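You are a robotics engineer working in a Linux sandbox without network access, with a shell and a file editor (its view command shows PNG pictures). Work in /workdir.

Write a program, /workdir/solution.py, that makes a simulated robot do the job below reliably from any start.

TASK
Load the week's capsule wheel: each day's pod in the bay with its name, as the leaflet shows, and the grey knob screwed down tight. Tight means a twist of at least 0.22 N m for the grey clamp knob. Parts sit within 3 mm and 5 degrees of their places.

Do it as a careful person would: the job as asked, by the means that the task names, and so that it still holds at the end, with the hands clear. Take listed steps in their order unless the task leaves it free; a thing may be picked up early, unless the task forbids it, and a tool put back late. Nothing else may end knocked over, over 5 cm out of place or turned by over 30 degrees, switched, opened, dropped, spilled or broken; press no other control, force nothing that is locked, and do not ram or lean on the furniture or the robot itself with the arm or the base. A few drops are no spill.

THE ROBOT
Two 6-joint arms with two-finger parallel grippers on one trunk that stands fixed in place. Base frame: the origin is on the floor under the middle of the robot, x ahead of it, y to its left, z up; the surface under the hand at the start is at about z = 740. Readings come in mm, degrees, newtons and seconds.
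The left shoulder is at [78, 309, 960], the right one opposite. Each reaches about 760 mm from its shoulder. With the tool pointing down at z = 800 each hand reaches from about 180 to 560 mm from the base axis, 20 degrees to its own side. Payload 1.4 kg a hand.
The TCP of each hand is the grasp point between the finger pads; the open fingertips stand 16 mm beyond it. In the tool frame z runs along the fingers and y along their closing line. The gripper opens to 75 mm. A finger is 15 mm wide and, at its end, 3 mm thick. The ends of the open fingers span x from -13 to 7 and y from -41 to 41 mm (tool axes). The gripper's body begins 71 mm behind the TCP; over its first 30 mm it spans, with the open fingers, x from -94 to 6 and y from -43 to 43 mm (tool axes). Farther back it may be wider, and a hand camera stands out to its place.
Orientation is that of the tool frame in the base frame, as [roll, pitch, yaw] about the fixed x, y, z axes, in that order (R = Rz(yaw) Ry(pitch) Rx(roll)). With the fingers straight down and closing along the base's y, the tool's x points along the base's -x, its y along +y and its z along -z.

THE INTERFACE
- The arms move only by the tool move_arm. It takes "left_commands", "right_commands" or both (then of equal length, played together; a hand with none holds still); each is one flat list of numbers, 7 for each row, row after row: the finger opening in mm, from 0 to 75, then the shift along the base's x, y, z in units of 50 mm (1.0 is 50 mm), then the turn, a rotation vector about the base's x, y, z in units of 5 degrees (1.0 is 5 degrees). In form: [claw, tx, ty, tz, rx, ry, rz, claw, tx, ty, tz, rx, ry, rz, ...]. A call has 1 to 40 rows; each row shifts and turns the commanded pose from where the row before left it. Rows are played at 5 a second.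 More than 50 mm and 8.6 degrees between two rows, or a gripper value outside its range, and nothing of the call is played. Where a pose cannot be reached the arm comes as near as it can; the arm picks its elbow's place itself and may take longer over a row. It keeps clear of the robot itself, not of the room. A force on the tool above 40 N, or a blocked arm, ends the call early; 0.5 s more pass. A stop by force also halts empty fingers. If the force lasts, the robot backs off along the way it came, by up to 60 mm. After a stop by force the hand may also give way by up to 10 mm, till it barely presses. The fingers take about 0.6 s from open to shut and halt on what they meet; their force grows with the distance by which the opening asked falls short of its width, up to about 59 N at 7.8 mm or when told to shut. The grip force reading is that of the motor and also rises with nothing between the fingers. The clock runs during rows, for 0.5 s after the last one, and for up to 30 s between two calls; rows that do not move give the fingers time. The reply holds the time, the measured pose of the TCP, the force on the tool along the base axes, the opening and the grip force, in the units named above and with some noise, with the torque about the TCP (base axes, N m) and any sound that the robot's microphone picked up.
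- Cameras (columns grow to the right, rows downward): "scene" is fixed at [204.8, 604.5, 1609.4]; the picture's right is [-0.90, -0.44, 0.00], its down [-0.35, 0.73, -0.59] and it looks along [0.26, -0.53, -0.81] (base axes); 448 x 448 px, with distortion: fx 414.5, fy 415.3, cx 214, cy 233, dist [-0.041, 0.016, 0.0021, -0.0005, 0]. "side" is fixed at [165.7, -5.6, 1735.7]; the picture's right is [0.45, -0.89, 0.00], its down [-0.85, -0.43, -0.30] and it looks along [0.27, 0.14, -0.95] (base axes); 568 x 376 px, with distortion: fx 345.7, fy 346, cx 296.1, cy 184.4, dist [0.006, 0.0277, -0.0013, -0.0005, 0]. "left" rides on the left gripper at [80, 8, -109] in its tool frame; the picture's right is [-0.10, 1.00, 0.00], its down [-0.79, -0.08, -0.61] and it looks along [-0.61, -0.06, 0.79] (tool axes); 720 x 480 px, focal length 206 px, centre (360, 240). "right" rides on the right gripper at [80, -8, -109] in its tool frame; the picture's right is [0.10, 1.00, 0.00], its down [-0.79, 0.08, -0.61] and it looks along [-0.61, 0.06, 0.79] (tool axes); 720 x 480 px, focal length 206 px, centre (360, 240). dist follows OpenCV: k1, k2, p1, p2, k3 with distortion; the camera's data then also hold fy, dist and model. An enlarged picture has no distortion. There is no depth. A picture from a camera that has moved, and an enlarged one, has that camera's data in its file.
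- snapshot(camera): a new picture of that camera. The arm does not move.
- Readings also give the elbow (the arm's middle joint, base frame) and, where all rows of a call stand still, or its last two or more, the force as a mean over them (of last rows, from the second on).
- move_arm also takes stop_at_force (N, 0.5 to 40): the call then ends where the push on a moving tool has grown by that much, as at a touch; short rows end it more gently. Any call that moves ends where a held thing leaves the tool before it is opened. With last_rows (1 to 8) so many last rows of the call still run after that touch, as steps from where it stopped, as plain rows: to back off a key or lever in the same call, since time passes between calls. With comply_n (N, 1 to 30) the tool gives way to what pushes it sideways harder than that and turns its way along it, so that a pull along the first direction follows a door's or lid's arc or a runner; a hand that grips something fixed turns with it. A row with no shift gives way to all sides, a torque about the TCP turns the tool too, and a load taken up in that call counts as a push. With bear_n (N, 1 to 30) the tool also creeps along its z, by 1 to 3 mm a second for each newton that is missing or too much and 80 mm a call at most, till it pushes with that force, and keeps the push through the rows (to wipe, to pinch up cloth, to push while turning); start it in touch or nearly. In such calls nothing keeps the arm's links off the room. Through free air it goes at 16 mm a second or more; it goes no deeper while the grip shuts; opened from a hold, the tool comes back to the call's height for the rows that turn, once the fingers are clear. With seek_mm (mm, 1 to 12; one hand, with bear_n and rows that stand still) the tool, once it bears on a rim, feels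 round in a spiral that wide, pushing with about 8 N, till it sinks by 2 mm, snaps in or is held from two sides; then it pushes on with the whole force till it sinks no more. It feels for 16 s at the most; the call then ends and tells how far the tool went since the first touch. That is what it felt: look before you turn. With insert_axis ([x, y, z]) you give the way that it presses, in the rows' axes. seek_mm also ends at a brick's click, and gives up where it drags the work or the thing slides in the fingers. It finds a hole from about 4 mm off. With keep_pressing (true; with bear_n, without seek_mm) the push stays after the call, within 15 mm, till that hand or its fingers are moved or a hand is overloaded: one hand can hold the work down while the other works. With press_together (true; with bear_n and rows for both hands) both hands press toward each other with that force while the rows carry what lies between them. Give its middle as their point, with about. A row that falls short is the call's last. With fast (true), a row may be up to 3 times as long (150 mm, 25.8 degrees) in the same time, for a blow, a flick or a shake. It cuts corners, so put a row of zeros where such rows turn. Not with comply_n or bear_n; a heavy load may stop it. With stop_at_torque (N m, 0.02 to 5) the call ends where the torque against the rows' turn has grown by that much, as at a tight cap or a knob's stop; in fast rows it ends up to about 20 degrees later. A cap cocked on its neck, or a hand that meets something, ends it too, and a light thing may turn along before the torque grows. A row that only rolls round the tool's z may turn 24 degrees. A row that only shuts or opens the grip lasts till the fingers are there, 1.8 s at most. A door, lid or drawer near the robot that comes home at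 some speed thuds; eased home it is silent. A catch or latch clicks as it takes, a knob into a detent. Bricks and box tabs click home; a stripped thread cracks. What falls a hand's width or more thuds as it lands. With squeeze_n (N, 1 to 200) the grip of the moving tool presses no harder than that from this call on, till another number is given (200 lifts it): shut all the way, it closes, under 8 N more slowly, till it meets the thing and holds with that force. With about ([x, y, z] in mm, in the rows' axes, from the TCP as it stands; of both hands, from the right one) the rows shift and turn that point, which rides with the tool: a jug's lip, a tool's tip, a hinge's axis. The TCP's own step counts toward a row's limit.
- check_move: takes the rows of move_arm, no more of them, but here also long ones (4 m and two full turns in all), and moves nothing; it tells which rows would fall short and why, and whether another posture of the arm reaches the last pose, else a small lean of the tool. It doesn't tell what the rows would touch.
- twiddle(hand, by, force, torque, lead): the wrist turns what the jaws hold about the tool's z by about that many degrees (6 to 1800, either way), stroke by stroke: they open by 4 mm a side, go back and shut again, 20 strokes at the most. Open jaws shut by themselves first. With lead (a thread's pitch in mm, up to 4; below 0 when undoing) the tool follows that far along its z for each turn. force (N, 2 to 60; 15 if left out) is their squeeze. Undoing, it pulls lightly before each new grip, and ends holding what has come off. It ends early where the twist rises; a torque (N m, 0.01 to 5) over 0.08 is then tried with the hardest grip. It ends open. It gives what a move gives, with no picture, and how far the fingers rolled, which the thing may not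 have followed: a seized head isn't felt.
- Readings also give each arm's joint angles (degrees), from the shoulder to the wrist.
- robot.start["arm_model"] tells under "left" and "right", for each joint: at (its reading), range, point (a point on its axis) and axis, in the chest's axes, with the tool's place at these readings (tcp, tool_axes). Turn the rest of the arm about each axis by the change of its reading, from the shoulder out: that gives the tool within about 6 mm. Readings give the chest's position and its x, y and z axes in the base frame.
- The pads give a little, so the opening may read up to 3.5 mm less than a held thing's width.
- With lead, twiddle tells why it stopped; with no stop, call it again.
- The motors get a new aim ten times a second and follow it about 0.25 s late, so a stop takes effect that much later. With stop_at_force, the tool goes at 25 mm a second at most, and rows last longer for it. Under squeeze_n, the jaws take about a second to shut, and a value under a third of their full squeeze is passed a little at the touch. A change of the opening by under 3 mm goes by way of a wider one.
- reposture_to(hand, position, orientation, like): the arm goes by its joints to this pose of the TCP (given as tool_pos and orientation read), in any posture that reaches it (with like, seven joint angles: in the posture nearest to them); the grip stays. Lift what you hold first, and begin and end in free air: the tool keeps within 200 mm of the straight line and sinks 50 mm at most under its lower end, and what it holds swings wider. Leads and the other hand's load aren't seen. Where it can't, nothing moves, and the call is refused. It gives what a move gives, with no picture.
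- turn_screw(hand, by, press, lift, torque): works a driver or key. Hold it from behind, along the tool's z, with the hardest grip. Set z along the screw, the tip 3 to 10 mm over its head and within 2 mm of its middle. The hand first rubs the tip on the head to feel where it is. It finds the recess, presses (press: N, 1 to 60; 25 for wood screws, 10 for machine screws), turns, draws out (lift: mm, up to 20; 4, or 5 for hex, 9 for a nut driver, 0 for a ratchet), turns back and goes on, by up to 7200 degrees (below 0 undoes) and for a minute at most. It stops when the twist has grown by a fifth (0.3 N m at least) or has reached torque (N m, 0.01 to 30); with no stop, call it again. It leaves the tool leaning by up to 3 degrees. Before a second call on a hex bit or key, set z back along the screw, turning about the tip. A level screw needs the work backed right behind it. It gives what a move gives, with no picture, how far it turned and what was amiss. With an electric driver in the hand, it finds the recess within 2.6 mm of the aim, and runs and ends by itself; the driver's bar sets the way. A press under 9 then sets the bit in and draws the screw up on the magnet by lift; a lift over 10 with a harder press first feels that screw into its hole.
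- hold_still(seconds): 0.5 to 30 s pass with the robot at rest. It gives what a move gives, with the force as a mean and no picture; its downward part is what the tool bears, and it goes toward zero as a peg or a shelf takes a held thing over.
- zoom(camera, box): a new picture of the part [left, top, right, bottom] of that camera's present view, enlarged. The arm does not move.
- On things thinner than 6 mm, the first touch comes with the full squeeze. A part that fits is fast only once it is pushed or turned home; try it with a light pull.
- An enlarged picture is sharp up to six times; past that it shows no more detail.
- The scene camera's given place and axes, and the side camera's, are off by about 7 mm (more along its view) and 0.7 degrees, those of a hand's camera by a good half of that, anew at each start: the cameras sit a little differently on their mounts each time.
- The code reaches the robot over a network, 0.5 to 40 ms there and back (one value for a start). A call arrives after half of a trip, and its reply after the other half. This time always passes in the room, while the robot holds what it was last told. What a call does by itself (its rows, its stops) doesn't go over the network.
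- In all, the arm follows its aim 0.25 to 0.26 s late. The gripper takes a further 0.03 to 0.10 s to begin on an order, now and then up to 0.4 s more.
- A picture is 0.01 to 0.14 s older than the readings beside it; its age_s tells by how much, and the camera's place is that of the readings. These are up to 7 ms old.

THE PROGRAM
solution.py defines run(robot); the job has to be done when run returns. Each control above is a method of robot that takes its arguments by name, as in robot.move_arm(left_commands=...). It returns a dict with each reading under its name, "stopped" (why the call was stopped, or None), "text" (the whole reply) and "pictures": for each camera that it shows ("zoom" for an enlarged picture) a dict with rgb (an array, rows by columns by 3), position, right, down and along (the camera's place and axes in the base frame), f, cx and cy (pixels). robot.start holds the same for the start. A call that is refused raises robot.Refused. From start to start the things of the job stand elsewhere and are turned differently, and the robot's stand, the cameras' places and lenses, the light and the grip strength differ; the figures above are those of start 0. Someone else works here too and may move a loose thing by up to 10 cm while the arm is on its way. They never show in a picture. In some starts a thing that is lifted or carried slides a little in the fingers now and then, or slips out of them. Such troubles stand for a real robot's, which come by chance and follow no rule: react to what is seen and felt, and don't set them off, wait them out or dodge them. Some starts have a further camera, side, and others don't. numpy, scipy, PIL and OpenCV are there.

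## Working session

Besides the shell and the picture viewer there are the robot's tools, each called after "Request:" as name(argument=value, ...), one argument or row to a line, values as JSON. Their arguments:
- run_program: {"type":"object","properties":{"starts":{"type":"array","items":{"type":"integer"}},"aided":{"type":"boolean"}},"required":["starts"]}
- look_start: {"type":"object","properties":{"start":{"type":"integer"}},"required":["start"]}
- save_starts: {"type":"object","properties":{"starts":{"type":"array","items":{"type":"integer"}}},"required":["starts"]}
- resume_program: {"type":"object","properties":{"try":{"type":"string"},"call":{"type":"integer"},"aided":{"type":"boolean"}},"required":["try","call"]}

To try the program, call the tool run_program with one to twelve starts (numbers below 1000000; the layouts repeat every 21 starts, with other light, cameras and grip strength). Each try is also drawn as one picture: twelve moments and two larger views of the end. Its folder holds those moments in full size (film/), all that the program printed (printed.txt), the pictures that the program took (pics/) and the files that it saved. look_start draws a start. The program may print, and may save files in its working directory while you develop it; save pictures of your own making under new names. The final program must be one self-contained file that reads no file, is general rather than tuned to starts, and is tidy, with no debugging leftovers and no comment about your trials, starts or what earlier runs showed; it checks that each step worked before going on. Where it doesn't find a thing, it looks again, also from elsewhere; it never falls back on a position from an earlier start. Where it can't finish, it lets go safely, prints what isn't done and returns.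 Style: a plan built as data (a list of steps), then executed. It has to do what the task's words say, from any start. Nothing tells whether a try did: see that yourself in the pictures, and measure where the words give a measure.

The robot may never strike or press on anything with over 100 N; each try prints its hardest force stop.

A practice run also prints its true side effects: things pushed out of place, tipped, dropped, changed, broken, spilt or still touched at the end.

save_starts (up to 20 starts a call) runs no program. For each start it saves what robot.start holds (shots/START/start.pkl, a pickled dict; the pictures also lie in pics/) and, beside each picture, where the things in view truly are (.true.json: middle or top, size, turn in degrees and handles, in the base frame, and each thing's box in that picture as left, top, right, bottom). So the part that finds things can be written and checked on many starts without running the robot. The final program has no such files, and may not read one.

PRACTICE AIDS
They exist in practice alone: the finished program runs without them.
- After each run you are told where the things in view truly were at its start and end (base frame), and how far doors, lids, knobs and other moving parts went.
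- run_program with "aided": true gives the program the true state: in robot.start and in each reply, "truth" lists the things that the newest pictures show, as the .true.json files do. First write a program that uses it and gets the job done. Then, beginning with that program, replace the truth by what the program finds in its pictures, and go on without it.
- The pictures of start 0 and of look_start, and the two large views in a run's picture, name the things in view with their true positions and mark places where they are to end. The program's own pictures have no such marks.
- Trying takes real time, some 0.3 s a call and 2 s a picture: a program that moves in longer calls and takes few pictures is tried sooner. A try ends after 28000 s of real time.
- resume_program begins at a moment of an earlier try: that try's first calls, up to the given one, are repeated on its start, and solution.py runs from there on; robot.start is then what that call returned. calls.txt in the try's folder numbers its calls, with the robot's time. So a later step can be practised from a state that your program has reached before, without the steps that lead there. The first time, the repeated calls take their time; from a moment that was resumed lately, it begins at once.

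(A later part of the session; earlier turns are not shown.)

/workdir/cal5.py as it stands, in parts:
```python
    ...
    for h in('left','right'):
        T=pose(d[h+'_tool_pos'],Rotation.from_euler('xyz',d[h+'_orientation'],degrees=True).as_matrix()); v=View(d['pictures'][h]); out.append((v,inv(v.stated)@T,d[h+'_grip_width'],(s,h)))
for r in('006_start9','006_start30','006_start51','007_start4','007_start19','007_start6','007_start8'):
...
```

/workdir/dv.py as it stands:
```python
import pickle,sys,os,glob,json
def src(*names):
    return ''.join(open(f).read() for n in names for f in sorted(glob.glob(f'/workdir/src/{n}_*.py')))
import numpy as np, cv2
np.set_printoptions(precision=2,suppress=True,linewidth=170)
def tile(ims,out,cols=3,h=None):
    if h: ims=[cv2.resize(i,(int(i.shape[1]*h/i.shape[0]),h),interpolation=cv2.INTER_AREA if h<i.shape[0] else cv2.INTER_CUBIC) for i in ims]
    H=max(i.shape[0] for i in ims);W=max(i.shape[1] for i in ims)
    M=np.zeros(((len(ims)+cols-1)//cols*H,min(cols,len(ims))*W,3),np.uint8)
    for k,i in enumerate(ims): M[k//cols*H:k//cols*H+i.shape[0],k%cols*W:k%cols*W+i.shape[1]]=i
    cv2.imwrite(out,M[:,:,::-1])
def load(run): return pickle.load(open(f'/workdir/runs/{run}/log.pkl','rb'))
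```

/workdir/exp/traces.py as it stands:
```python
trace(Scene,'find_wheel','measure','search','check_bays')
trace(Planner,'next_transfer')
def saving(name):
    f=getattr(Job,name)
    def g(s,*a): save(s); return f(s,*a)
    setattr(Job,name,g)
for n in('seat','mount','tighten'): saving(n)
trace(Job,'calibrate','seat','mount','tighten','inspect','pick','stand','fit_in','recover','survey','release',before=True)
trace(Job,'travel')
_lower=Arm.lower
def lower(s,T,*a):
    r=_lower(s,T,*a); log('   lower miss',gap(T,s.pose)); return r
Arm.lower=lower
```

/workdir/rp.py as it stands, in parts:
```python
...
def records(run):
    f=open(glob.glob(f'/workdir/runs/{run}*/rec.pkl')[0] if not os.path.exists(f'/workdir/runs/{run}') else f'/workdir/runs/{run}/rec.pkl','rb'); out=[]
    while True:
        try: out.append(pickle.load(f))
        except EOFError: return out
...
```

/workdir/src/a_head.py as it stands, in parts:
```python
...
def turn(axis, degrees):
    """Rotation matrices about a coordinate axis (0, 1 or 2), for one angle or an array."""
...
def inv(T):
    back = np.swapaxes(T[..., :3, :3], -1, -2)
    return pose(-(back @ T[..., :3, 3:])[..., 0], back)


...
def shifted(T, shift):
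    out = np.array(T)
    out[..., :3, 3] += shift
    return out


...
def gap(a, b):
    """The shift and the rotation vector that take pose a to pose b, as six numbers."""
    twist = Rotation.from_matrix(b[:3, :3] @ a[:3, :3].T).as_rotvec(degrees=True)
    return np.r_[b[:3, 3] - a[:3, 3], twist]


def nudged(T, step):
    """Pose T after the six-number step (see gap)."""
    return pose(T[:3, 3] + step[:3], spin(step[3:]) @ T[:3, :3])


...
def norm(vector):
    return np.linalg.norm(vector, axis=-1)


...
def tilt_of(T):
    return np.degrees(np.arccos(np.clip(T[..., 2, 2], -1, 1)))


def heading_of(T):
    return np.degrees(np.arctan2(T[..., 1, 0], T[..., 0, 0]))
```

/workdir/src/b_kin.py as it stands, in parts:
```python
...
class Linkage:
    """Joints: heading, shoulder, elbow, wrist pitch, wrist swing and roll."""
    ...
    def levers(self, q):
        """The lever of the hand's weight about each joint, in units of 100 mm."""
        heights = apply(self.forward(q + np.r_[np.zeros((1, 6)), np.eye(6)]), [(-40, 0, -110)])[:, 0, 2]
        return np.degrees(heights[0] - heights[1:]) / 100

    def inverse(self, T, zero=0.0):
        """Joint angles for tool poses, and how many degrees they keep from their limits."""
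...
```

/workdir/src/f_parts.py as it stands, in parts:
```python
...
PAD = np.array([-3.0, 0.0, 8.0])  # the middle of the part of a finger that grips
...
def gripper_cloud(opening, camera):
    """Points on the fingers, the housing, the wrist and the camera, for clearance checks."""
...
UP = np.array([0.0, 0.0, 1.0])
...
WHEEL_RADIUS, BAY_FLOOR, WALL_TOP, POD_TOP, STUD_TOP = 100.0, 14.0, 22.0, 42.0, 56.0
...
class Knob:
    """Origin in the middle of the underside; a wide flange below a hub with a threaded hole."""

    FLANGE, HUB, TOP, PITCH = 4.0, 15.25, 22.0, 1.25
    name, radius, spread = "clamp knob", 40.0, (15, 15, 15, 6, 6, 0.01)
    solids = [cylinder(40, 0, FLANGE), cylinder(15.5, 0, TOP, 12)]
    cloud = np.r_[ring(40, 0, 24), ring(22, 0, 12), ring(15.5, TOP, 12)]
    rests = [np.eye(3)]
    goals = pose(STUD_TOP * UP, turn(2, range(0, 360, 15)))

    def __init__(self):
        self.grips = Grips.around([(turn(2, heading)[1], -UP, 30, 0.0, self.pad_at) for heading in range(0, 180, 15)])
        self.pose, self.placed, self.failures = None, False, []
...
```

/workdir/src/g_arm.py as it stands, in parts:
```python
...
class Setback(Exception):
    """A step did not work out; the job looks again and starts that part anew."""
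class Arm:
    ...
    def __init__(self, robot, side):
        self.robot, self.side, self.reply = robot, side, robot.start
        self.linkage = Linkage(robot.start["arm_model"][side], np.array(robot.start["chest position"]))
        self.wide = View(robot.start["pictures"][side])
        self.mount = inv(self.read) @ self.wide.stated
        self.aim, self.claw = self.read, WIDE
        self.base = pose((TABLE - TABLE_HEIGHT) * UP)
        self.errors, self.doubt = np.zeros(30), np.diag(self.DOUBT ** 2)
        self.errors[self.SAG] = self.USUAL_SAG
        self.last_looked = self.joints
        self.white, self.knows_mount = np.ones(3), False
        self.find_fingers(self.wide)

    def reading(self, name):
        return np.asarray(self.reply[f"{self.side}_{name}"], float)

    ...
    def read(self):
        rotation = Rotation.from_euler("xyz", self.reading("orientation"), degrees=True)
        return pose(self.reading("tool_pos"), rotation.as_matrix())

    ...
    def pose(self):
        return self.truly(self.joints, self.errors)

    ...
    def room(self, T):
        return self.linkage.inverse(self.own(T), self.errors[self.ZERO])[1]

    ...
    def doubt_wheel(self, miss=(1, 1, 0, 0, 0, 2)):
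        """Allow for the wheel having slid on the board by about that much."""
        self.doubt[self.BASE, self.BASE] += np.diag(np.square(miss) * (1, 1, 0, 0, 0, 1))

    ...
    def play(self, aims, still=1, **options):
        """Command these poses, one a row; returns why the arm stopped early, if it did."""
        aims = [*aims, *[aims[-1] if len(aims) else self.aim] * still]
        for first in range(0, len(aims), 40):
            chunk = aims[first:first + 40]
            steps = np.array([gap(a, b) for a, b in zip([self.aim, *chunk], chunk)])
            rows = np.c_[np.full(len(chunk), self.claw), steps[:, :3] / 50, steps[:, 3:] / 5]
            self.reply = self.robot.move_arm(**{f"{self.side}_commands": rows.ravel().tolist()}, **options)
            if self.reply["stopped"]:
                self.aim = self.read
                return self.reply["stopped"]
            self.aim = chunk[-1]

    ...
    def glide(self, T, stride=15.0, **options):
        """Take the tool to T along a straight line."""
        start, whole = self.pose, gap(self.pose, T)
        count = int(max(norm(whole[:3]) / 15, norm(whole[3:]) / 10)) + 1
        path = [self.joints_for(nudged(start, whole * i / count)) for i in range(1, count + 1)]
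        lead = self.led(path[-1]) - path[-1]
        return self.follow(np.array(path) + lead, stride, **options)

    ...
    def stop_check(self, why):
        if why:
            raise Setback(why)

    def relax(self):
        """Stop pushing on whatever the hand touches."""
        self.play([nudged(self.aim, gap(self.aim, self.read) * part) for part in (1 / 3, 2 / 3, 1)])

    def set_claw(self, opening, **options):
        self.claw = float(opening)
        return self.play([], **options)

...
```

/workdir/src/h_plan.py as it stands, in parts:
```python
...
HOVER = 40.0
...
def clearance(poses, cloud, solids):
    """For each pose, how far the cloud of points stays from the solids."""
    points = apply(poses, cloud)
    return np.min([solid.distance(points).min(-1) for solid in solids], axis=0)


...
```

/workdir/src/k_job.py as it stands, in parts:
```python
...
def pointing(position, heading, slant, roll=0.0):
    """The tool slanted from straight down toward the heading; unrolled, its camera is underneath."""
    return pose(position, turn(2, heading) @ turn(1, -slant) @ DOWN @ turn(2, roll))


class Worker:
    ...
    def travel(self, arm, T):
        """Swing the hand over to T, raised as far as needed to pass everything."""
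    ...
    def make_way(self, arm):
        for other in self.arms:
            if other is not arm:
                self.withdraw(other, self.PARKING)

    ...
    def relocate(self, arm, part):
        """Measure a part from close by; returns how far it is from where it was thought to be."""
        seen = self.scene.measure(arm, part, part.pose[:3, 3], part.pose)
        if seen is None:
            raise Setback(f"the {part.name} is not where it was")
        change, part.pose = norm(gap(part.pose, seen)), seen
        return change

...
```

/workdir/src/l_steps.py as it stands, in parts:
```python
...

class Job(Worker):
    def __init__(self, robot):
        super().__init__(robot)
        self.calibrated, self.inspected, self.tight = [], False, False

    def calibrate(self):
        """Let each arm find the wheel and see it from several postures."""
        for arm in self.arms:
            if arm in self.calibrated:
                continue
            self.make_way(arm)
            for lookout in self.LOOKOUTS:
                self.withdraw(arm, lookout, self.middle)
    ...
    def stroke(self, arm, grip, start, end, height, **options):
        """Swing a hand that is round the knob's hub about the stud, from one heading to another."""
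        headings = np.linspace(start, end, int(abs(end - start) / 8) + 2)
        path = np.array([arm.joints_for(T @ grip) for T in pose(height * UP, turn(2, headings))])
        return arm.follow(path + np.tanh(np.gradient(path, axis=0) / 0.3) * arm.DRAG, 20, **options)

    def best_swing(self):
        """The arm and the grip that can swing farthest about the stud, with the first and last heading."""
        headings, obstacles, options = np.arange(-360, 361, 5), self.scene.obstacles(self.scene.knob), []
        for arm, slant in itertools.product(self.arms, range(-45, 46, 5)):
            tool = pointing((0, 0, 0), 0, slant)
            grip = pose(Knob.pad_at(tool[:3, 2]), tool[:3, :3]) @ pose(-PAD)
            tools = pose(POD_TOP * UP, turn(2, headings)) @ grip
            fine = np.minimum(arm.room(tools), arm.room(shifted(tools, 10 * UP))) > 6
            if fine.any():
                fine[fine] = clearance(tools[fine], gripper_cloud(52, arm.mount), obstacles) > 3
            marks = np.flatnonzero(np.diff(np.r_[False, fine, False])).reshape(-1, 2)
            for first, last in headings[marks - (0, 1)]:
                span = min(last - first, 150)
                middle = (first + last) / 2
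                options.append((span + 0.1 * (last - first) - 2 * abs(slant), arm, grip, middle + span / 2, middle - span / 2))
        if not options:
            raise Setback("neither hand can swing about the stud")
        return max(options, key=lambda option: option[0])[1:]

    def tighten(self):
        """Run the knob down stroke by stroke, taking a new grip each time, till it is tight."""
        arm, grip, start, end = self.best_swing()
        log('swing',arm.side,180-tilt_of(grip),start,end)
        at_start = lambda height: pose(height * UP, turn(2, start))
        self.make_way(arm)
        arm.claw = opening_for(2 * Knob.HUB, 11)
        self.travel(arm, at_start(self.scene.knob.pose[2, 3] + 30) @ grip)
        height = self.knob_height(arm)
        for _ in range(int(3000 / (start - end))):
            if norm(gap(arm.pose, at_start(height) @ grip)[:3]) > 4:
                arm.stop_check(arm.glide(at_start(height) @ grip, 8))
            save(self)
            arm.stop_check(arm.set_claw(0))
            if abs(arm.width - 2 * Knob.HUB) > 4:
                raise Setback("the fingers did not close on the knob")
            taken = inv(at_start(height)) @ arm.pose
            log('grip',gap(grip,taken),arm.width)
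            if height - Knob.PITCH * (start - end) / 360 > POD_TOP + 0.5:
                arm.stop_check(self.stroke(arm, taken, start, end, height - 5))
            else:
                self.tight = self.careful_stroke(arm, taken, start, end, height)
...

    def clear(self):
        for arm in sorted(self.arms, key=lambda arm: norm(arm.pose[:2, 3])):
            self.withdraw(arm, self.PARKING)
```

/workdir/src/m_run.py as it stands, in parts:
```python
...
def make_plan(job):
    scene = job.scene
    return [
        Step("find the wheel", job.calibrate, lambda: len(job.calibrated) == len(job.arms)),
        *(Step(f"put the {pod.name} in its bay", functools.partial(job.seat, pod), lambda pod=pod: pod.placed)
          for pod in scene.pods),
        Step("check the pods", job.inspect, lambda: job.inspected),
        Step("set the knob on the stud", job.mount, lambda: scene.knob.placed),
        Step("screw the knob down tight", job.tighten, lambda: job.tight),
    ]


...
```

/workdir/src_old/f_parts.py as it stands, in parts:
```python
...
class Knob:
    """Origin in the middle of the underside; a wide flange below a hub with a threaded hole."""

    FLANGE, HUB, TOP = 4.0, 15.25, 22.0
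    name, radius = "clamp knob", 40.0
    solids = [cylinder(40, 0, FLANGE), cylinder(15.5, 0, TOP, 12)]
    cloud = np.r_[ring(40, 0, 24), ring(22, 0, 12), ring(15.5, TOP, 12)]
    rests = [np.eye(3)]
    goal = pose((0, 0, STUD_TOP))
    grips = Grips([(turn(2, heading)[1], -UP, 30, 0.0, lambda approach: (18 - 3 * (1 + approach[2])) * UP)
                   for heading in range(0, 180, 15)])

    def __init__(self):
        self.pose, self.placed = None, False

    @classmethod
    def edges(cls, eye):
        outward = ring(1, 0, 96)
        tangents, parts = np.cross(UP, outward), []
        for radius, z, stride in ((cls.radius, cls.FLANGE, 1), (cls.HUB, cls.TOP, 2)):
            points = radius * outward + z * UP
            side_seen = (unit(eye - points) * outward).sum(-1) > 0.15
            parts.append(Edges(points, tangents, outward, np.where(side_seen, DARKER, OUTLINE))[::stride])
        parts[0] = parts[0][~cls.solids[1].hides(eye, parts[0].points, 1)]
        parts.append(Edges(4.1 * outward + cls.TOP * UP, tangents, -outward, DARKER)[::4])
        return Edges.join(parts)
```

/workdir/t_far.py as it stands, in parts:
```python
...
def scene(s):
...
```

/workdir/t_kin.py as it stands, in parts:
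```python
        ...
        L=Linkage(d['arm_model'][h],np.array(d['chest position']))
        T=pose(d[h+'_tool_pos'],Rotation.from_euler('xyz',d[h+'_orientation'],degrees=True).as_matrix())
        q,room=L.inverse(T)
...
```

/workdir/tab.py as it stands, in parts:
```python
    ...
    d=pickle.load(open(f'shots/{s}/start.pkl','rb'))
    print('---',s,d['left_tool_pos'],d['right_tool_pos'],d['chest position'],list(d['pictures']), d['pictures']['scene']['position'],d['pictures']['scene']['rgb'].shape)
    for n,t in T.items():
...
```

```bash
cd /workdir; python - <<'EOF'
p='src/l_steps.py'; s=open(p).read()
old=s[s.index('    def best_swing(self):'):s.index('    def clear(self):')]
new='''    def best_swing(self):
        """The arm and the grip that can swing farthest about the stud, with the first and last heading."""
        headings, obstacles, options = np.arange(-360, 361, 5), self.scene.obstacles(self.scene.knob), []
        for arm, slant in itertools.product(self.arms, range(-45, 46, 5)):
            grip = pointing((Knob.TOP - 3) * UP, 0, slant) @ pose(-PAD)
            tools = pose(POD_TOP * UP, turn(2, headings)) @ grip
            fine = np.minimum(arm.room(shifted(tools, -PRESS * UP)), arm.room(shifted(tools, 10 * UP))) > 8
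            if fine.any():
                fine[fine] = clearance(tools[fine], gripper_cloud(SWING_OPENING, arm.mount), obstacles) > 3
            marks = np.flatnonzero(np.diff(np.r_[False, fine, False])).reshape(-1, 2)
            for first, last in headings[marks - (0, 1)]:
                span, middle = min(last - first, 150), (first + last) / 2
                if span >= 40:
                    merit = span + 0.1 * (last - first) - 2 * abs(slant)
                    options.append((merit, arm, grip, middle + span / 2, middle - span / 2))
        if not options:
            raise Setback("neither hand can swing about the stud")
        return max(options, key=lambda option: option[0])[1:]

    def tighten(self):
        """Run the knob down stroke by stroke, with a new grip each time, till it is tight."""
        arm, grip, start, end = self.best_swing()
        at_start = lambda height: pose(height * UP, turn(2, start))
        self.make_way(arm)
        arm.claw = SWING_OPENING
        self.travel(arm, at_start(self.scene.knob.pose[2, 3] + 30) @ grip)
        careful = False
        for _ in range(int(4000 / (start - end))):
            height = self.knob_height(arm)
            if norm(gap(arm.pose, at_start(height) @ grip)[:3]) > 4:
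                arm.reach(at_start(height) @ grip, 3)
            arm.stop_check(arm.set_claw(0))
            if abs(arm.width - 2 * Knob.HUB) > 4:
                raise Setback("the fingers did not close on the knob")
            taken = inv(at_start(height)) @ arm.pose
            if careful or height < POD_TOP + 0.8:
                self.twist = self.careful_stroke(arm, taken, start, end, height)
                careful = False
            else:
                careful = bool(self.stroke(arm, taken, start, end, height - 8, stop_at_torque=0.3))
            arm.relax()
            arm.set_claw(SWING_OPENING)
            if self.twist >= FIRM_TWIST:
                arm.glide(shifted(arm.pose, HOVER * UP), 10)
                return
            reached = end + heading_of(arm.pose @ inv(pose(rotation=turn(2, end)) @ grip))
            arm.stop_check(self.stroke(arm, grip, reached, start, height + 1))
        raise Setback("the knob does not come tight")

    def knob_height(self, arm):
        """See that the knob is on the stud, and how high."""
        knob = self.scene.knob
        arm.doubt_wheel()
        self.need_wheel(arm)
        knob.placed = False
        self.relocate(arm, knob)
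        if norm(knob.pose[:2, 3]) > 4 or tilt_of(knob.pose) > 5:
            raise Setback("the knob is not on the stud")
        knob.pose, knob.placed = pose(knob.pose[2, 3] * UP), True
        return knob.pose[2, 3]

    def careful_stroke(self, arm, grip, start, end, height):
        """Turn in short steps while pressing the wheel onto the board; returns the twist reached."""
        headings, twists = np.arange(start, end - 1, -5), [0.0]
        for here, there in zip(headings, headings[1:]):
            arm.stop_check(self.stroke(arm, grip, here, there, height - PRESS))
            twists.append(arm.reading("moment")[2])
            if min(twists[-2:]) > 1.25 * FIRM_TWIST or min(twists[-4:]) > FIRM_TWIST:
                return min(twists[-2:])
        return 0.0

'''
s=s.replace(old,new)
s=s.replace('''class Job(Worker):
    def __init__(self, robot):
        super().__init__(robot)
        self.calibrated, self.inspected, self.tight = [], False, False
''','''FIRM_TWIST = 0.34  # N m: the 0.22 asked for, plus what the joints' friction may add to the reading
PRESS = 26.0  # an aim this far below the knob presses on it with about 8 N
SWING_OPENING = 54.0


class Job(Worker):
    def __init__(self, robot):
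        super().__init__(robot)
        self.calibrated, self.inspected, self.twist = [], False, 0.0
''')
open(p,'w').write(s)
p='src/f_parts.py'; s=open(p).read()
s=s.replace("    FLANGE, HUB, TOP, PITCH = 4.0, 15.25, 22.0, 1.25\n","    FLANGE, HUB, TOP = 4.0, 15.25, 22.0\n")
open(p,'w').write(s)
p='src/m_run.py'; s=open(p).read()
s=s.replace("lambda: job.tight)","lambda: job.twist >= FIRM_TWIST)")
open(p,'w').write(s)
EOF
grep -nE "SETBACK|STOP|SOUND|next_tr|check_bays|> seat" runs/016_start3/log.txt | cut -c1-150 | head -50
```

```text
22:[20 36s] > seat Mon
38:[34 42s]    next_transfer True -> <left Mon w40 slant5 room8 FINAL> 
46:[44 58s]    next_transfer True -> <left Mon w40 slant5 room8 FINAL> 
66:[68 82s]    check_bays left  -> [Mon] 
67:[68 82s] > seat Tue
82:[81 89s]    next_transfer True -> <left Tue w40 slant45 room52 [-165.  -90.    2.] h0.0 t0.0> 
89:[90 105s]    next_transfer True -> <left Tue w40 slant45 room46 FINAL> 
121:[131 150s] SETBACK in fit_in the Tuesday pod does not go in
123:[132 152s]    next_transfer False -> <left Tue w40 slant45 room51 [-165.  -90.    2.] h0.0 t0.0> 
128:[138 165s] > seat Tue
144:[152 172s]    next_transfer True -> <left Tue w40 slant10 room23 FINAL> 
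152:[162 188s]    next_transfer True -> <left Tue w40 slant10 room24 FINAL> 
184:[202 238s]    check_bays left  -> [Mon,Tue] 
185:[202 238s] > seat Wed
199:[214 244s]    next_transfer True -> <right Wed w57 slant0 room20 [-165.  -90.    2.] h90.0 t0.0> 
206:[223 258s]    next_transfer True -> <right Wed w57 slant1 room20 [-165.  -90.    2.] h90.0 t0.0> 
224:[241 272s]    next_transfer True -> <left Wed w40 slant20 room32 FINAL> 
232:[251 287s]    next_transfer True -> <left Wed w40 slant20 room34 FINAL> 
288:[324 381s] SETBACK in fit_in the Wednesday pod does not go in
290:[325 383s]    next_transfer False -> <left Wed w40 slant20 room54 [-165.  -90.    2.] h0.0 t0.0> 
295:[331 396s] > seat Wed
309:[343 402s]    next_transfer True -> <left Wed w40 slant20 room32 FINAL> 
317:[353 418s]    next_transfer True -> <left Wed w40 slant20 room32 FINAL> 
346:[388 465s] SETBACK in fit_in the Wednesday pod could not be lined up
348:[389 468s]    next_transfer False -> <left Wed w40 slant18 room52 [-165.  -90.    2.] h0.0 t0.0> 
354:[396 479s] > seat Wed
368:[408 485s]    next_transfer True -> <left Wed w40 slant20 room32 FINAL> 
377:[421 504s]    next_transfer True -> <left Wed w40 slant20 room32 FINAL> 
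406:[456 551s] SETBACK in fit_in the Wednesday pod could not be lined up
408:[457 553s]    next_transfer False -> <left Wed w40 slant20 room51 [-165.  -90.    2.] h0.0 t0.0> 
413:[463 566s] > seat Wed
427:[475 572s]    next_transfer True -> <left Wed w40 slant20 room32 FINAL> 
436:[488 592s] SETBACK in pick the fingers did not get round the Wednesday pod
438:[489 594s] > seat Wed
452:[501 600s]    next_transfer True -> <left Wed w40 slant20 room32 FINAL> 
462:[517 622s]    next_transfer True -> <left Wed w40 slant20 room32 FINAL> 
491:[552 669s] SETBACK in fit_in the Wednesday pod could not be lined up
493:[553 671s]    next_transfer False -> <left Wed w40 slant17 room47 [-165.  -90.    2.] h0.0 t0.0> 
498:[559 683s] > seat Wed
512:[571 689s]    next_transfer True -> <left Wed w40 slant20 room32 FINAL> 
521:[584 708s]    next_transfer True -> <left Wed w40 slant20 room31 FINAL> 
557:[629 768s] SETBACK in fit_in the Wednesday pod could not be lined up
559:[630 770s]    next_transfer False -> <left Wed w40 slant17 room49 [-165.  -90.    2.] h0.0 t0.0> 
564:[636 780s] > seat Wed
578:[648 787s]    next_transfer True -> <left Wed w40 slant20 room32 FINAL> 
587:[661 805s]    next_transfer True -> <left Wed w40 slant20 room32 FINAL> 
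623:[706 863s] SETBACK in fit_in the Wednesday pod could not be lined up
625:[707 865s]    next_transfer False -> <left Wed w40 slant19 room52 [-165.  -90.    2.] h0.0 t0.0> 
```

```bash
cd /workdir; sed -n '89,121p;152,184p;232,288p' runs/016_start3/log.txt | cut -c1-140
```

```text
[90 105s]    next_transfer True -> <left Tue w40 slant45 room46 FINAL> 
[90 105s] > fit_in [-32.4  40.7  28. ] h128.6 t0.0
[91 108s]    travel left [-40.   34.5  77.4] h-141.0 t134.7 -> None 
[92 108s]    learn left fit0.87/342 [ 0.2 -0.7  0.8 -0.  -0.3  0. ]
[93 108s]    measure left Tue -> [-32.3  40.7  68.5] h128.6 t0.6 [ 0.3  0.2 -0.  -0.  -0.1 -0.1] fit1.00/62
[95 112s]    lower miss [-1.7 -0.5 -1.7 -0.   0.4 -0.1]
[96 112s]    learn left fit0.86/264 [ 1.   1.7 -0.  -0.1 -0.1  0.4]
[97 112s]    measure left Tue -> [-35.5  39.3  37.7] h129.9 t1.1 [-0.5  0.7 -0.1  1.1 -0.1  1.6] fit1.00/27
[99 117s]    lower miss [ 0.   1.2 -0.9  0.4  0.1  0.1]
[100 117s]    learn left fit0.87/268 [ 0.2  0.3  0.  -0.  -0.   0.2]
[101 117s]    measure left Tue -> [-32.5  42.   38.6] h129.0 t0.7 [0.1 0.3 0.  0.2 0.3 0.4] fit0.96/27
[103 121s]    lower miss [-0.1 -0.3 -0.  -0.2 -0.1  0.1]
[104 121s]    learn left fit0.88/276 [ 0.1 -0.  -0.1 -0.  -0.   0.1]
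[105 121s]    measure left Tue -> [-32.5  40.5  39.5] h128.9 t0.2 [ 0.1  0.2 -0.   0.   0.1  0.2] fit0.96/26
[107 123s]    learn left fit0.86/254 [-0.8 -1.9 -0.5 -0.  -0.  -0. ]
[109 128s]    lower miss [-2.6 -0.3 -1.8  0.   0.4 -0. ]
[110 128s]    learn left fit0.87/260 [ 0.7  1.7  0.5  0.  -0.1  0.3]
[111 128s]    measure left Tue -> [-41.   34.7  37.7] h131.0 t3.7 [-5.3 -4.1  0.4 -3.3 -1.8  2.6] fit0.88/30
[113 132s]    lower miss [ 0.7  0.2  0.4 -0.   0.   0.1]
[114 132s]    learn left fit0.85/258 [ 0.5 -0.1 -0.  -0.  -0.1  0.1]
[115 132s]    measure left Tue -> [-30.9  41.9  40.3] h127.8 t3.0 [ 1.2  1.   0.4  2.4  1.7 -0.9] fit0.94/32
[117 136s]    lower miss [-0.1  0.6 -0.4 -0.  -0.2 -0. ]
[118 136s]    learn left fit0.87/256 [ 0.1 -0.1  0.2 -0.  -0.1  0. ]
[119 136s]    measure left Tue -> [-35.4  38.7  39.3] h128.2 t0.2 [-2.9 -2.7  0.4  0.1  0.1 -0.3] fit0.97/28
[121 141s]    lower miss [-0.4  0.2 -1.6  0.1  0.2 -0.2]
[122 141s]    learn left fit0.86/248 [ 0.2  0.4  0.4  0.  -0.1  0.1]
[123 141s]    measure left Tue -> [-33.2  40.9  37.6] h129.0 t0.4 [-0.1  0.3 -0.1  0.3 -0.1  0.6] fit0.97/29
[125 143s]    learn left fit0.88/243 [-0.3  0.2 -0.8  0.1  0.1  0.1]
[127 148s]    lower miss [-1.   0.1 -1.1  0.1  0.1  0.3]
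[128 148s]    learn left fit0.87/255 [ 0.5 -0.   0.8  0.  -0.2  0.1]
[129 148s]    measure left Tue -> [-33.6  40.6  37.8] h128.1 t0.3 [ 0.2 -0.3 -0.  -0.1  0.1 -0.7] fit0.97/31
[131 150s]    learn left fit0.87/233 [-0.5  0.4 -1.1  0.1  0.1 -0. ]
[131 150s] SETBACK in fit_in the Tuesday pod does not go in
[162 188s]    next_transfer True -> <left Tue w40 slant10 room24 FINAL> 
[162 188s] > fit_in [-32.4  40.7  28. ] h128.6 t0.0
[163 193s]    travel left [-36.1  37.7  80. ] h-141.4 t169.7 -> None 
[164 193s]    learn left fit0.95/307 [ 2.2  1.6  0.1  0.1 -0.   0.3]
[165 193s]    measure left Tue -> [-36.8  39.   65.9] h128.3 t0.3 [ 0.4  0.3 -0.4  0.2 -0.2  0.1] fit0.99/75
[167 197s]    lower miss [-2.1 -0.1 -2.6  0.   0.1 -0.2]
[168 197s]    learn left fit0.92/310 [-0.1 -0.5 -0.2  0.  -0.  -0. ]
[169 197s]    measure left Tue -> [-34.3  41.   36.9] h128.1 t0.2 [ 0.2 -0.1 -0.2 -0.3 -0.2 -0.3] fit1.00/46
[171 202s]    lower miss [-3.   0.5 -3.4  0.4  0.4 -0. ]
[172 202s]    learn left fit0.92/313 [-0.  -0.3  0.1 -0.1  0.1  0. ]
[173 202s]    measure left Tue -> [-35.7  41.2  36.3] h128.4 t0.6 [-0.2 -0.3  0.3 -0.3  0.2 -0.1] fit1.00/50
[175 207s]    lower miss [-1.7  1.  -2.9 -0.1  0.4  0.4]
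[176 207s]    learn left fit0.92/310 [ 0.4  0.5  0.2 -0.   0.   0. ]
[177 207s]    measure left Tue -> [-34.1  41.9  35.8] h129.2 t0.4 [ 0.5  0.8 -0.6  0.5 -0.5  0.4] fit0.96/44
[179 212s]    lower miss [-3.1  0.5 -3.8  0.4  0.4 -0.2]
[180 212s]    learn left fit0.92/312 [-0.1 -0.4 -0.1 -0.  -0.  -0. ]
[181 212s]    measure left Tue -> [-36.3  40.8  36.6] h128.3 t1.1 [-0.7 -0.8  0.8 -0.4  0.7 -0.1] fit1.00/52
[183 218s]    lower miss [-2.4  0.7 -3.1  0.1  0.6 -0.1]
[184 218s]    learn left fit0.92/310 [ 0.1 -0.2 -0.2 -0.   0.   0. ]
[185 218s]    measure left Tue -> [-34.8  41.8  36.2] h128.6 t0.5 [ 0.2  0.3 -0.3  0.2 -0.2  0.1] fit0.98/47
[187 223s]    lower miss [-1.7  1.6 -3.2  0.1  0.5  0.1]
[188 223s]    learn left fit0.93/309 [ 0.4  0.9 -0.2  0.   0.   0.1]
[189 223s]    measure left Tue -> [-34.8  41.4  36.6] h128.6 t0.7 [-0.2 -0.1  0.2  0.   0.2  0.1] fit1.00/46
[191 228s]    lower miss [-2.2  1.  -2.7  0.2  0.6  0.1]
[192 228s]    learn left fit0.92/309 [-0.  -0.1  0.2  0.   0.1  0. ]
[193 228s]    measure left Tue -> [-34.6  42.   36.5] h128.7 t0.5 [ 0.1  0.1 -0.1  0.  -0.1 -0. ] fit1.00/48
[195 233s]    lower miss [-1.8  0.7 -2.9  0.2  0.3 -0.2]
[196 233s]    learn left fit0.91/307 [-0.2  0.1  0.2 -0.   0.   0. ]
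[197 233s]    measure left Tue -> [-33.7  41.8  35.8] h128.3 t0.4 [ 0.5  0.5 -0.6  0.1 -0.5 -0.1] fit1.00/47
[199 235s]    learn left fit0.93/314 [-0.2 -0.3 -0.2 -0.  -0.   0. ]
[199 235s] > release 4.00
[202 238s]    learn left fit0.94/355 [ 0.  -1.4  0.9 -0.1 -0.1 -0.2]
[202 238s]    check_bays left  -> [Mon,Tue] 
[251 287s]    next_transfer True -> <left Wed w40 slant20 room34 FINAL> 
[251 287s] > fit_in [11.6 50.7 28. ] h77.1 t0.0
[252 291s]    travel left [ 1.6 52.8 78.4] h167.1 t159.8 -> None 
[253 291s]    learn left fit0.95/265 [ 0.7  1.  -0.7 -0.2  0.   0. ]
[254 291s]    measure left Wed -> [ 5.4 51.3 63.6] h77.8 t1.4 [-0.4  0.2  0.5  0.5  0.7  0.6] fit1.00/68
[256 294s]    lower miss [-2.4  0.  -2.2  0.2 -0.1  0.1]
[257 294s]    learn left fit0.93/227 [ 0.2 -0.2  0.1 -0.1 -0.1 -0. ]
[258 294s]    measure left Wed -> [-3.2 52.6 43. ] h78.1 t1.2 [-12.3   1.6   5.8   0.8   0.3   0.8] fit0.88/53
[260 299s]    lower miss [ 1.  -1.   2.1 -0.4 -0.4 -0.3]
[261 299s]    learn left fit0.92/222 [ 0.1  0.2 -0.6 -0.1  0.   0. ]
[262 299s]    measure left Wed -> [17.1 49.1 39.7] h77.7 t2.6 [ 4.6 -0.3 -2.4 -0.6 -2.   0.9] fit0.86/51
[264 305s]    lower miss [-0.3  0.2  1.4  0.1 -0.2 -0.1]
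[265 305s]    learn left fit0.94/236 [ 0.1  0.2 -0.  -0.1 -0.  -0. ]
[266 305s]    measure left Wed -> [15.8 50.9 38.6] h79.1 t2.5 [ 4.7  0.2 -2.3 -0.5 -2.3  2. ] fit0.87/41
[268 310s]    lower miss [-3.6  1.7 -2.4  0.2  0.8  0.1]
[269 310s]    learn left fit0.94/242 [ 0.1 -1.2  0.  -0.1 -0.1 -0.2]
[270 310s]    measure left Wed -> [ 4.9 52.7 38.3] h74.5 t2.7 [-2.8 -0.8  1.3 -0.7  1.8 -2.8] fit0.89/48
[272 316s]    lower miss [ 1.7 -1.2 -0.1 -0.5 -0.5 -0.1]
[273 316s]    learn left fit0.92/234 [ 0.2  1.  -0.4 -0.  -0.   0.1]
[274 316s]    measure left Wed -> [13.8 50.4 40.3] h80.7 t2.4 [ 0.6  2.   0.5  2.1 -1.2  3.8] fit0.88/44
[276 322s]    lower miss [ 0.8 -0.9  1.5 -0.1 -0.6  0.1]
[277 322s]    learn left fit0.93/232 [ 0.  -0.2 -0.1 -0.1 -0.   0. ]
[278 322s]    measure left Wed -> [12.8 50.1 41.2] h79.0 t1.1 [ 0.3  0.2  0.1  1.  -0.1  1.8] fit0.84/36
[280 324s]    learn left fit0.91/223 [-0.4  0.1 -0.8 -0.   0.1 -0.1]
[282 330s]    lower miss [-0.2 -1.5  2.5 -0.2 -0.6  0. ]
[283 330s]    learn left fit0.93/234 [ 0.3 -0.3  0.7 -0.2 -0.2 -0. ]
[284 330s]    measure left Wed -> [10.5 49.5 41.9] h77.2 t0.3 [-0.7  0.2  0.5  0.3  0.3  0.1] fit0.85/34
[286 335s]    lower miss [ 0.8 -0.1  2.2  0.  -0.4 -0.3]
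[287 335s]    learn left fit0.94/226 [-0.  -0.3  0.1 -0.   0.  -0. ]
[288 335s]    measure left Wed -> [13.1 50.6 41.3] h76.9 t0.6 [ 0.6 -0.2 -0.3 -0.1 -0.2  0.1] fit0.86/38
[290 341s]    lower miss [ 0.7 -0.5  1.9 -0.2 -0.4  0. ]
[291 341s]    learn left fit0.95/227 [-0.1  0.3 -0.  -0.   0.1 -0. ]
[292 341s]    measure left Wed -> [15.3 46.3 39.5] h69.8 t4.3 [ 2.9 -3.6 -2.  -1.6  4.3 -7.5] fit1.00/48
[294 346s]    lower miss [-4.4  1.6 -1.5  0.3  1.   0.1]
[295 346s]    learn left fit0.95/230 [ 0.3  0.1 -0.2 -0.1 -0.1 -0. ]
[296 346s]    measure left Wed -> [-2.4 53.  41.9] h77.5 t0.5 [-9.2  0.9  3.9 -0.8 -1.1  0.3] fit0.93/53
[298 351s]    lower miss [ 1.8 -1.   1.2 -0.3 -0.6 -0.1]
[299 351s]    learn left fit0.94/235 [ 0.1 -0.  -0.7  0.  -0.1 -0.1]
[300 351s]    measure left Wed -> [17.  49.6 39.4] h77.7 t2.4 [ 3.6 -0.  -1.9 -0.4 -1.6  0.7] fit0.93/54
[302 357s]    lower miss [-6.   1.2 -7.   0.4  1.1  0.2]
[303 357s]    learn left fit0.92/235 [ 0.4  0.   0.3 -0.1 -0.1 -0. ]
[304 357s]    measure left Wed -> [ 1.8 52.5 34.3] h76.9 t2.5 [-3.3  0.6  2.1  0.5  1.2 -0.5] fit0.97/38
[306 362s]    lower miss [ 0.4  1.5  1.8  0.1 -0.1 -0. ]
[307 362s]    learn left fit0.94/243 [-0.1 -0.1 -0.3 -0.   0.  -0. ]
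[308 362s]    measure left Wed -> [12.6 52.  41.3] h77.5 t0.2 [ 0.6 -0.4 -0.3  0.   0.   0.4] fit0.86/49
[310 364s]    learn left fit0.93/240 [-0.3 -0.3 -0.8  0.   0.1  0. ]
[312 369s]    lower miss [-0.2 -0.9  2.5 -0.1 -0.3 -0.1]
[313 369s]    learn left fit0.93/237 [ 0.5  0.4  0.7 -0.  -0.  -0. ]
[314 369s]    measure left Wed -> [23.2 47.6 35.6] h76.2 t0.6 [12.2 -1.8 -5.9 -0.4 -0.1 -0.8] fit0.98/46
[316 374s]    lower miss [-2.  -0.8 -3.8  0.   0.2 -0.1]
[317 374s]    learn left fit0.95/243 [ 0.2  0.1  0.2 -0.  -0.1  0. ]
[318 374s]    measure left Wed -> [-3.2 51.3 41.7] h77.2 t0.7 [-12.6   1.5   6.2   0.2   0.4   0.1] fit0.93/51
[320 379s]    lower miss [-1.1  0.6  1.8  0.1 -0.2 -0. ]
[321 379s]    learn left fit0.93/239 [-0.1 -0.5 -0.2  0.  -0.1 -0. ]
[322 379s]    measure left Wed -> [11.9 51.7 40.8] h77.8 t0.8 [ 1.3 -0.1 -0.7  0.1 -0.6  0.6] fit0.91/50
[324 381s]    learn left fit0.91/221 [-0.4  0.1 -0.9  0.   0.1  0. ]
[324 381s] SETBACK in fit_in the Wednesday pod does not go in
```

```bash
cd /workdir; sed -n '427,436p' runs/016_start3/log.txt | cut -c1-160; grep -E "lower miss|> seat" runs/016_start9/log.txt | cut -c1-100 | head -30; grep -E "lower miss|> seat" runs/015_start6/log.txt | cut -c1-100 | head -40
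```

```text
[475 572s]    next_transfer True -> <left Wed w40 slant20 room32 FINAL> 
[475 572s] > pick <left Wed w40 slant20 room32 FINAL>
[476 578s]    travel right [-271.4 -497.2  268. ] h179.5 t160.0 -> None 
[477 582s]    travel left [-168.7  -87.3   56.9] h89.6 t160.4 -> None 
[478 582s]    learn left fit0.98/157 [-1.5 -1.4  0.4  0.4  0.1 -0.2]
[479 582s]    measure left Wed -> [-168.5  -94.7    2.1] h-0.6 t0.7 [-0.2  0.1  0.5 -0.9  0.8 -0.3] fit0.99/112
[482 585s]    measure left Wed -> [-167.2  -93.6    1.8] h-0.4 t0.7 [ 1.4  1.1 -0.3 -0.  -0.   0.2] fit1.00/113
[485 588s]    measure left Wed -> [-167.   -93.3    1.7] h-0.4 t0.6 [ 0.1  0.2 -0.1  0.1 -0.1  0.1] fit1.00/113
[488 592s]    measure left Wed -> [-166.6  -93.2    1.9] h-0.4 t0.6 [ 0.4  0.2  0.2 -0.  -0.   0. ] fit1.00/113
[488 592s] SETBACK in pick the fingers did not get round the Wednesday pod
[20 36s] > seat Mon
[49 65s]    lower miss [ 0.2 -0.4 -0.4  0.   0.2 -0.1]
[56 70s] > seat Tue
[85 101s]    lower miss [-1.3  1.2 -2.4  0.1  0.4 -0. ]
[89 106s]    lower miss [ 0.9  0.4  0.5  0.  -0.3 -0.1]
[96 111s] > seat Wed
[153 171s]    lower miss [-1.3  0.  -3.3  0.   0.5  0.1]
[157 176s]    lower miss [-0.2  0.9 -1.   0.1  0.1 -0.3]
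[164 180s] > seat Thu
[245 281s]    lower miss [-0.9  1.3 -3.1  0.3  0.5  0. ]
[249 285s]    lower miss [ 0.4 -0.3 -2.6 -0.1  0.3 -0.1]
[256 290s] > seat Fri
[267 298s] > seat Fri
[276 298s] > seat Fri
[285 298s] > seat Fri
[294 298s] > seat Fri
[303 298s] > seat Fri
[312 298s] > seat Fri
[35 54s] > seat Mon
[67 85s]    lower miss [-1.1  0.1 -0.3 -0.1  0.3 -0.1]
[75 91s] > seat Tue
[102 121s]    lower miss [-0.9  1.  -0.9  0.1  0.3 -0.2]
[110 127s] > seat Wed
[167 189s]    lower miss [ 0.1  0.8  0.4 -0.1  0.1 -0.1]
[175 194s] > seat Thu
[228 258s]    lower miss [ 0.   0.6  0.1  0.2 -0.1 -0.1]
[232 263s]    lower miss [-1.   1.6 -1.6 -0.3  0.3  0.2]
[236 268s]    lower miss [-1.6  1.  -0.9  0.1  0.5  0.2]
[240 273s]    lower miss [ 0.   0.2 -3.3  0.2  0.2 -0.2]
[244 278s]    lower miss [-0.1 -1.1  2.  -0.1 -0.3 -0.2]
[248 283s]    lower miss [ 0.9  0.5 -1.7 -0.  -0.2 -0. ]
[255 290s]    lower miss [-0.1 -0.  -0.5  0.2  0.1 -0. ]
[259 294s]    lower miss [-1.  -0.1 -0.3 -0.1 -0.1  0.1]
[266 302s]    lower miss [-0.7  1.2 -1.9  0.   0.4  0. ]
[270 306s]    lower miss [-0.8 -0.8 -0.7 -0.1 -0.1  0.3]
[278 312s] > seat Fri
[329 377s]    lower miss [-1.8 -0.2  5.6 -0.2 -0.  -0.1]
[333 381s]    lower miss [-4.4  1.9  0.2  0.4  0.5  0.3]
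[337 386s]    lower miss [-0.4  0.6  2.6 -0.1  0.1 -0.2]
[345 391s] > seat Sat
[391 456s]    lower miss [-0.8 -0.3 -0.3  0.2  0.3  0.1]
[399 462s] > seat Sun
[421 491s]    lower miss [-1.9 -0.2 -1.4  0.2  0.3  0.1]
[425 495s]    lower miss [ 0.  -0.8 -0.6  0.1  0.1 -0. ]
[459 536s]    lower miss [-2.3 -1.1 -2.  -0.   0.3  0.2]
[463 540s]    lower miss [-0.8  1.5 -1.8  0.1  0.4 -0.2]
[467 544s]    lower miss [0.3 0.2 0.8 0.1 0.1 0. ]
```

```bash
cd /workdir; cat > t5.py <<'EOF'
from rp import *
np.set_printoptions(precision=2)
def rd(r,s): return pose(r[s+'_tool_pos'],Rotation.from_euler('xyz',r[s+'_orientation'],degrees=True).as_matrix())
for run in sys.argv[1:]:
    rec=records(run); s0=rec[0][2]
    for side in('left','right'):
        L=Linkage(s0['arm_model'][side],np.array(s0['chest position'])); aim=rd(s0,side); rows=[]; prevq=L.inverse(aim)[0]; held=False
        for name,k,r in rec[1:]:
            if name!='move_arm' or side+'_commands' not in k: continue
            c=np.array(k[side+'_commands']).reshape(-1,7); path=[L.inverse(aim)[0]]
            for row in c: aim=nudged(aim,np.r_[row[1:4]*50,row[4:]*5]); path.append(L.inverse(aim)[0])
            if r['stopped']: aim=rd(r,side); continue
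            path=np.array(path); q=L.inverse(rd(r,side))[0]
            d=np.zeros(6)
            for j in range(6):
                back=path[::-1,j]-path[-1,j]; i=np.flatnonzero(np.abs(back)>1.5)
                if len(i) and (np.sign(back[i[0]])*back[:i[0]]>-.02).all(): d[j]=-np.sign(back[i[0]])
            rows.append((path[-1]-q,d,L.levers(q),r[side+'_grip_width']<60 and c[0,0]==0, rd(r,side)[2,3]))
        E,D,V,H,Z=map(np.array,zip(*rows))
        print(run,side,len(E))
        for j in range(6):
            o=[]
            for sg in(1,-1):
                m=(D[:,j]==sg)&(Z>790)
                o.append(f'{sg:+d}: n{m.sum():3d} med{np.median(E[m,j]):+.2f} iqr{np.subtract(*np.percentile(E[m,j],[75,25])):.2f}' if m.sum()>2 else '-')
            print('   j',j,*o)
EOF
python t5.py 015_start6 016_start3 016_start9
```

```text
015_start6 left 178
   j 0 +1: n 26 med+0.12 iqr0.23 -1: n 20 med+0.03 iqr0.26
   j 1 +1: n 63 med+0.35 iqr0.49 -1: n 38 med-0.56 iqr0.50
   j 2 +1: n 65 med+0.10 iqr0.73 -1: n 55 med-0.19 iqr0.91
   j 3 +1: n 40 med+0.10 iqr0.79 -1: n 79 med-0.29 iqr0.51
   j 4 +1: n 21 med+0.26 iqr0.21 -1: n 27 med-0.24 iqr0.20
   j 5 +1: n 24 med+0.23 iqr0.34 -1: n 26 med-0.09 iqr0.22
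015_start6 right 33
   j 0 +1: n 15 med+0.17 iqr0.19 -1: n 15 med-0.17 iqr0.36
   j 1 +1: n 18 med+0.44 iqr0.54 -1: n 14 med-0.16 iqr0.54
   j 2 +1: n 18 med+0.11 iqr0.58 -1: n 15 med-0.64 iqr0.48
   j 3 +1: n 15 med+0.11 iqr0.44 -1: n 18 med+0.10 iqr0.39
   j 4 +1: n 15 med+0.15 iqr0.18 -1: n 17 med-0.22 iqr0.28
   j 5 +1: n 16 med+0.10 iqr0.30 -1: n 16 med-0.18 iqr0.53
016_start3 left 306
   j 0 +1: n 22 med+0.34 iqr0.20 -1: n 23 med+0.18 iqr0.23
   j 1 +1: n135 med+1.34 iqr1.12 -1: n 83 med-0.25 iqr0.74
   j 2 +1: n129 med-0.93 iqr1.22 -1: n101 med-1.25 iqr1.71
   j 3 +1: n 89 med+0.84 iqr0.78 -1: n145 med+0.30 iqr0.95
   j 4 +1: n 24 med+0.29 iqr0.21 -1: n 42 med-0.32 iqr0.30
   j 5 +1: n 24 med+0.44 iqr0.30 -1: n 44 med+0.01 iqr0.23
016_start3 right 35
   j 0 +1: n 13 med+0.01 iqr0.17 -1: n 14 med-0.23 iqr0.16
   j 1 +1: n 16 med+0.02 iqr0.36 -1: n 15 med-0.23 iqr0.26
   j 2 +1: n 15 med+0.29 iqr0.39 -1: n 16 med+0.01 iqr0.33
   j 3 +1: n 14 med+0.06 iqr0.43 -1: n 17 med-0.23 iqr0.51
   j 4 +1: n 13 med+0.18 iqr0.14 -1: n 14 med-0.35 iqr0.19
   j 5 +1: n 13 med+0.11 iqr0.20 -1: n 15 med-0.37 iqr0.26
016_start9 left 83
   j 0 +1: n 15 med+0.09 iqr0.13 -1: n 12 med-0.20 iqr0.17
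   j 1 +1: n 32 med+0.13 iqr0.51 -1: n 18 med-0.91 iqr0.37
   j 2 +1: n 26 med+0.43 iqr0.74 -1: n 26 med-0.13 iqr0.54
   j 3 +1: n 19 med+0.27 iqr0.42 -1: n 34 med-0.33 iqr0.54
   j 4 +1: n 10 med+0.38 iqr0.08 -1: n 14 med-0.30 iqr0.20
   j 5 +1: n 12 med+0.12 iqr0.30 -1: n 15 med-0.23 iqr0.23
016_start9 right 29
   j 0 +1: n 11 med+0.20 iqr0.16 -1: n 11 med-0.18 iqr0.33
   j 1 +1: n 12 med+0.09 iqr0.49 -1: n 11 med-0.51 iqr0.37
   j 2 +1: n 11 med+0.31 iqr0.57 -1: n 13 med+0.13 iqr0.54
   j 3 +1: n 10 med+0.01 iqr0.52 -1: n 13 med-0.38 iqr0.52
   j 4 +1: n 10 med+0.40 iqr0.18 -1: n 12 med-0.31 iqr0.16
   j 5 +1: n 10 med+0.41 iqr0.10 -1: n 12 med-0.17 iqr0.22
```

```bash
cd /workdir; cat > t6.py <<'EOF'
from rp import *
def rd(r,s): return pose(r[s+'_tool_pos'],Rotation.from_euler('xyz',r[s+'_orientation'],degrees=True).as_matrix())
for run in sys.argv[1:]:
    rec=records(run); s0=rec[0][2]; side='left'
    L=Linkage(s0['arm_model'][side],np.array(s0['chest position'])); aim=rd(s0,side); rows=[]
    for n,(name,k,r) in enumerate(rec):
        if name!='move_arm' or side+'_commands' not in k: continue
        for row in np.array(k[side+'_commands']).reshape(-1,7): aim=nudged(aim,np.r_[row[1:4]*50,row[4:]*5])
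        rows.append(np.r_[n,gap(rd(r,side),aim)])
        last=r['text'].split('\n')[-1]
        if 'chest' not in last: print(n,last[:200])
    rows=np.array(rows); print(run)
    for i in range(0,len(rows),15): print(int(rows[i,0]),np.median(rows[i:i+15,1:],0),rows[i:i+15,1:].std(0))
EOF
python t6.py 016_start3 015_start6
```

```text
016_start3
2 [ 0.8 -0.5 -2.2 -0.1  0.1  0.1] [1.4 0.8 2.9 0.2 0.4 0.3]
53 [ 0.6  0.2 -0.9  0.  -0.1 -0.1] [1.1 0.9 4.2 0.2 0.3 0.2]
94 [ 0.4  1.2 -1.7  0.1  0.1 -0.1] [0.7 1.1 4.4 0.2 0.4 0.1]
124 [ 0.4  1.3 -1.6  0.   0.3 -0.1] [2.8 2.2 7.2 0.5 0.8 0.2]
161 [ 1.6  0.9  4.4 -0.1 -0.3  0. ] [0.7 1.  4.1 0.2 0.5 0.2]
191 [ 1.6  0.5 -0.2 -0.1 -0.  -0.1] [1.2 1.2 4.1 0.2 0.3 0.2]
255 [ 0.8  1.3 -2.6  0.1  0.5  0. ] [ 3.2  2.  10.3  0.3  1.   0.2]
285 [ 2.2  1.7 -5.7  0.1  0.2  0.1] [ 3.2  1.8 11.6  0.2  1.   0.1]
315 [ 1.4  1.1 -0.8  0.   0.2  0. ] [3.1 2.  8.4 0.4 0.9 0.2]
351 [ 2.3  1.6 -0.7 -0.  -0.1  0.1] [1.6 1.4 7.2 0.2 0.6 0.2]
381 [ 2.6  0.9 -0.2 -0.   0.2 -0. ] [1.2 1.4 6.  0.3 0.4 0.2]
417 [ 2.9  1.7 -1.4  0.1  0.1  0.1] [1.8 1.5 7.5 0.2 0.6 0.2]
446 [ 2.8  2.1 -1.  -0.   0.  -0. ] [0.7 2.3 6.4 0.4 0.4 0.3]
483 [ 4.   2.2 -1.  -0.2 -0.2  0.2] [1.  1.2 4.  0.3 0.3 0.2]
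518 [ 2.6  2.8 -2.5  0.2  0.5  0.1] [2.3 1.6 7.2 0.2 0.8 0.2]
549 [ 2.7  2.6 -0.4 -0.  -0.1  0.1] [2.2 2.1 5.9 0.3 0.7 0.3]
583 [ 2.7  3.  -3.2  0.2  0.3  0. ] [2.2 1.5 7.6 0.2 0.8 0.2]
614 [ 1.7  1.4  1.2  0.2 -0.  -0.1] [3.4 1.9 6.6 0.4 1.  0.2]
650 [ 2.4  2.2 -1.3  0.   0.2 -0.1] [3.7 2.  8.3 0.5 1.1 0.1]
679 [ 2.1  2.4 -0.2  0.6  0.4 -0.2] [4.7 1.9 8.3 0.3 1.4 0.2]
708 [ 3.3  2.9  1.1  0.2 -0.   0.2] [1.1 1.3 4.8 0.2 0.5 0.3]
015_start6
2 [ 0.6  0.1 -2.1  0.   0.   0.1] [1.6 0.9 3.  0.2 0.2 0.2]
73 [-0.6 -0.4 -2.  -0.1  0.1  0.1] [1.3 1.  4.7 0.3 0.4 0.1]
124 [-0.1  0.4 -2.2  0.   0.   0. ] [2.8 1.3 3.7 0.2 0.5 0.1]
160 [-0.2 -0.2 -1.   0.1 -0.1  0. ] [1.4 1.2 4.  0.2 0.4 0.2]
200 [ 0.2 -0.3 -1.1 -0.1 -0.1  0.1] [1.3 0.7 3.6 0.3 0.4 0.2]
236 [-0.2 -0.3 -2.5 -0.1  0.1 -0.1] [1.3 0.9 6.6 0.2 0.6 0.2]
269 [ 0.3  0.3 -2.5 -0.1  0.2 -0.2] [1.5 0.9 4.3 0.2 0.4 0.2]
304 [ 1.3  0.8 -0.8 -0.  -0.1 -0.1] [1.8 1.  3.3 0.3 0.4 0.2]
343 [ 0.6  0.2 -2.5 -0.   0.1 -0.1] [1.4 1.6 3.7 0.3 0.3 0.2]
382 [ 0.4  1.6 -2.8  0.  -0.1 -0.1] [1.  1.6 4.5 0.3 0.3 0.2]
417 [ 0.3  1.4 -2.5 -0.1  0.1 -0.2] [1.4 1.  4.1 0.3 0.4 0.2]
453 [ 1.3  1.2  0.8 -0.  -0.1 -0.1] [1.  1.  5.5 0.2 0.6 0.3]
```

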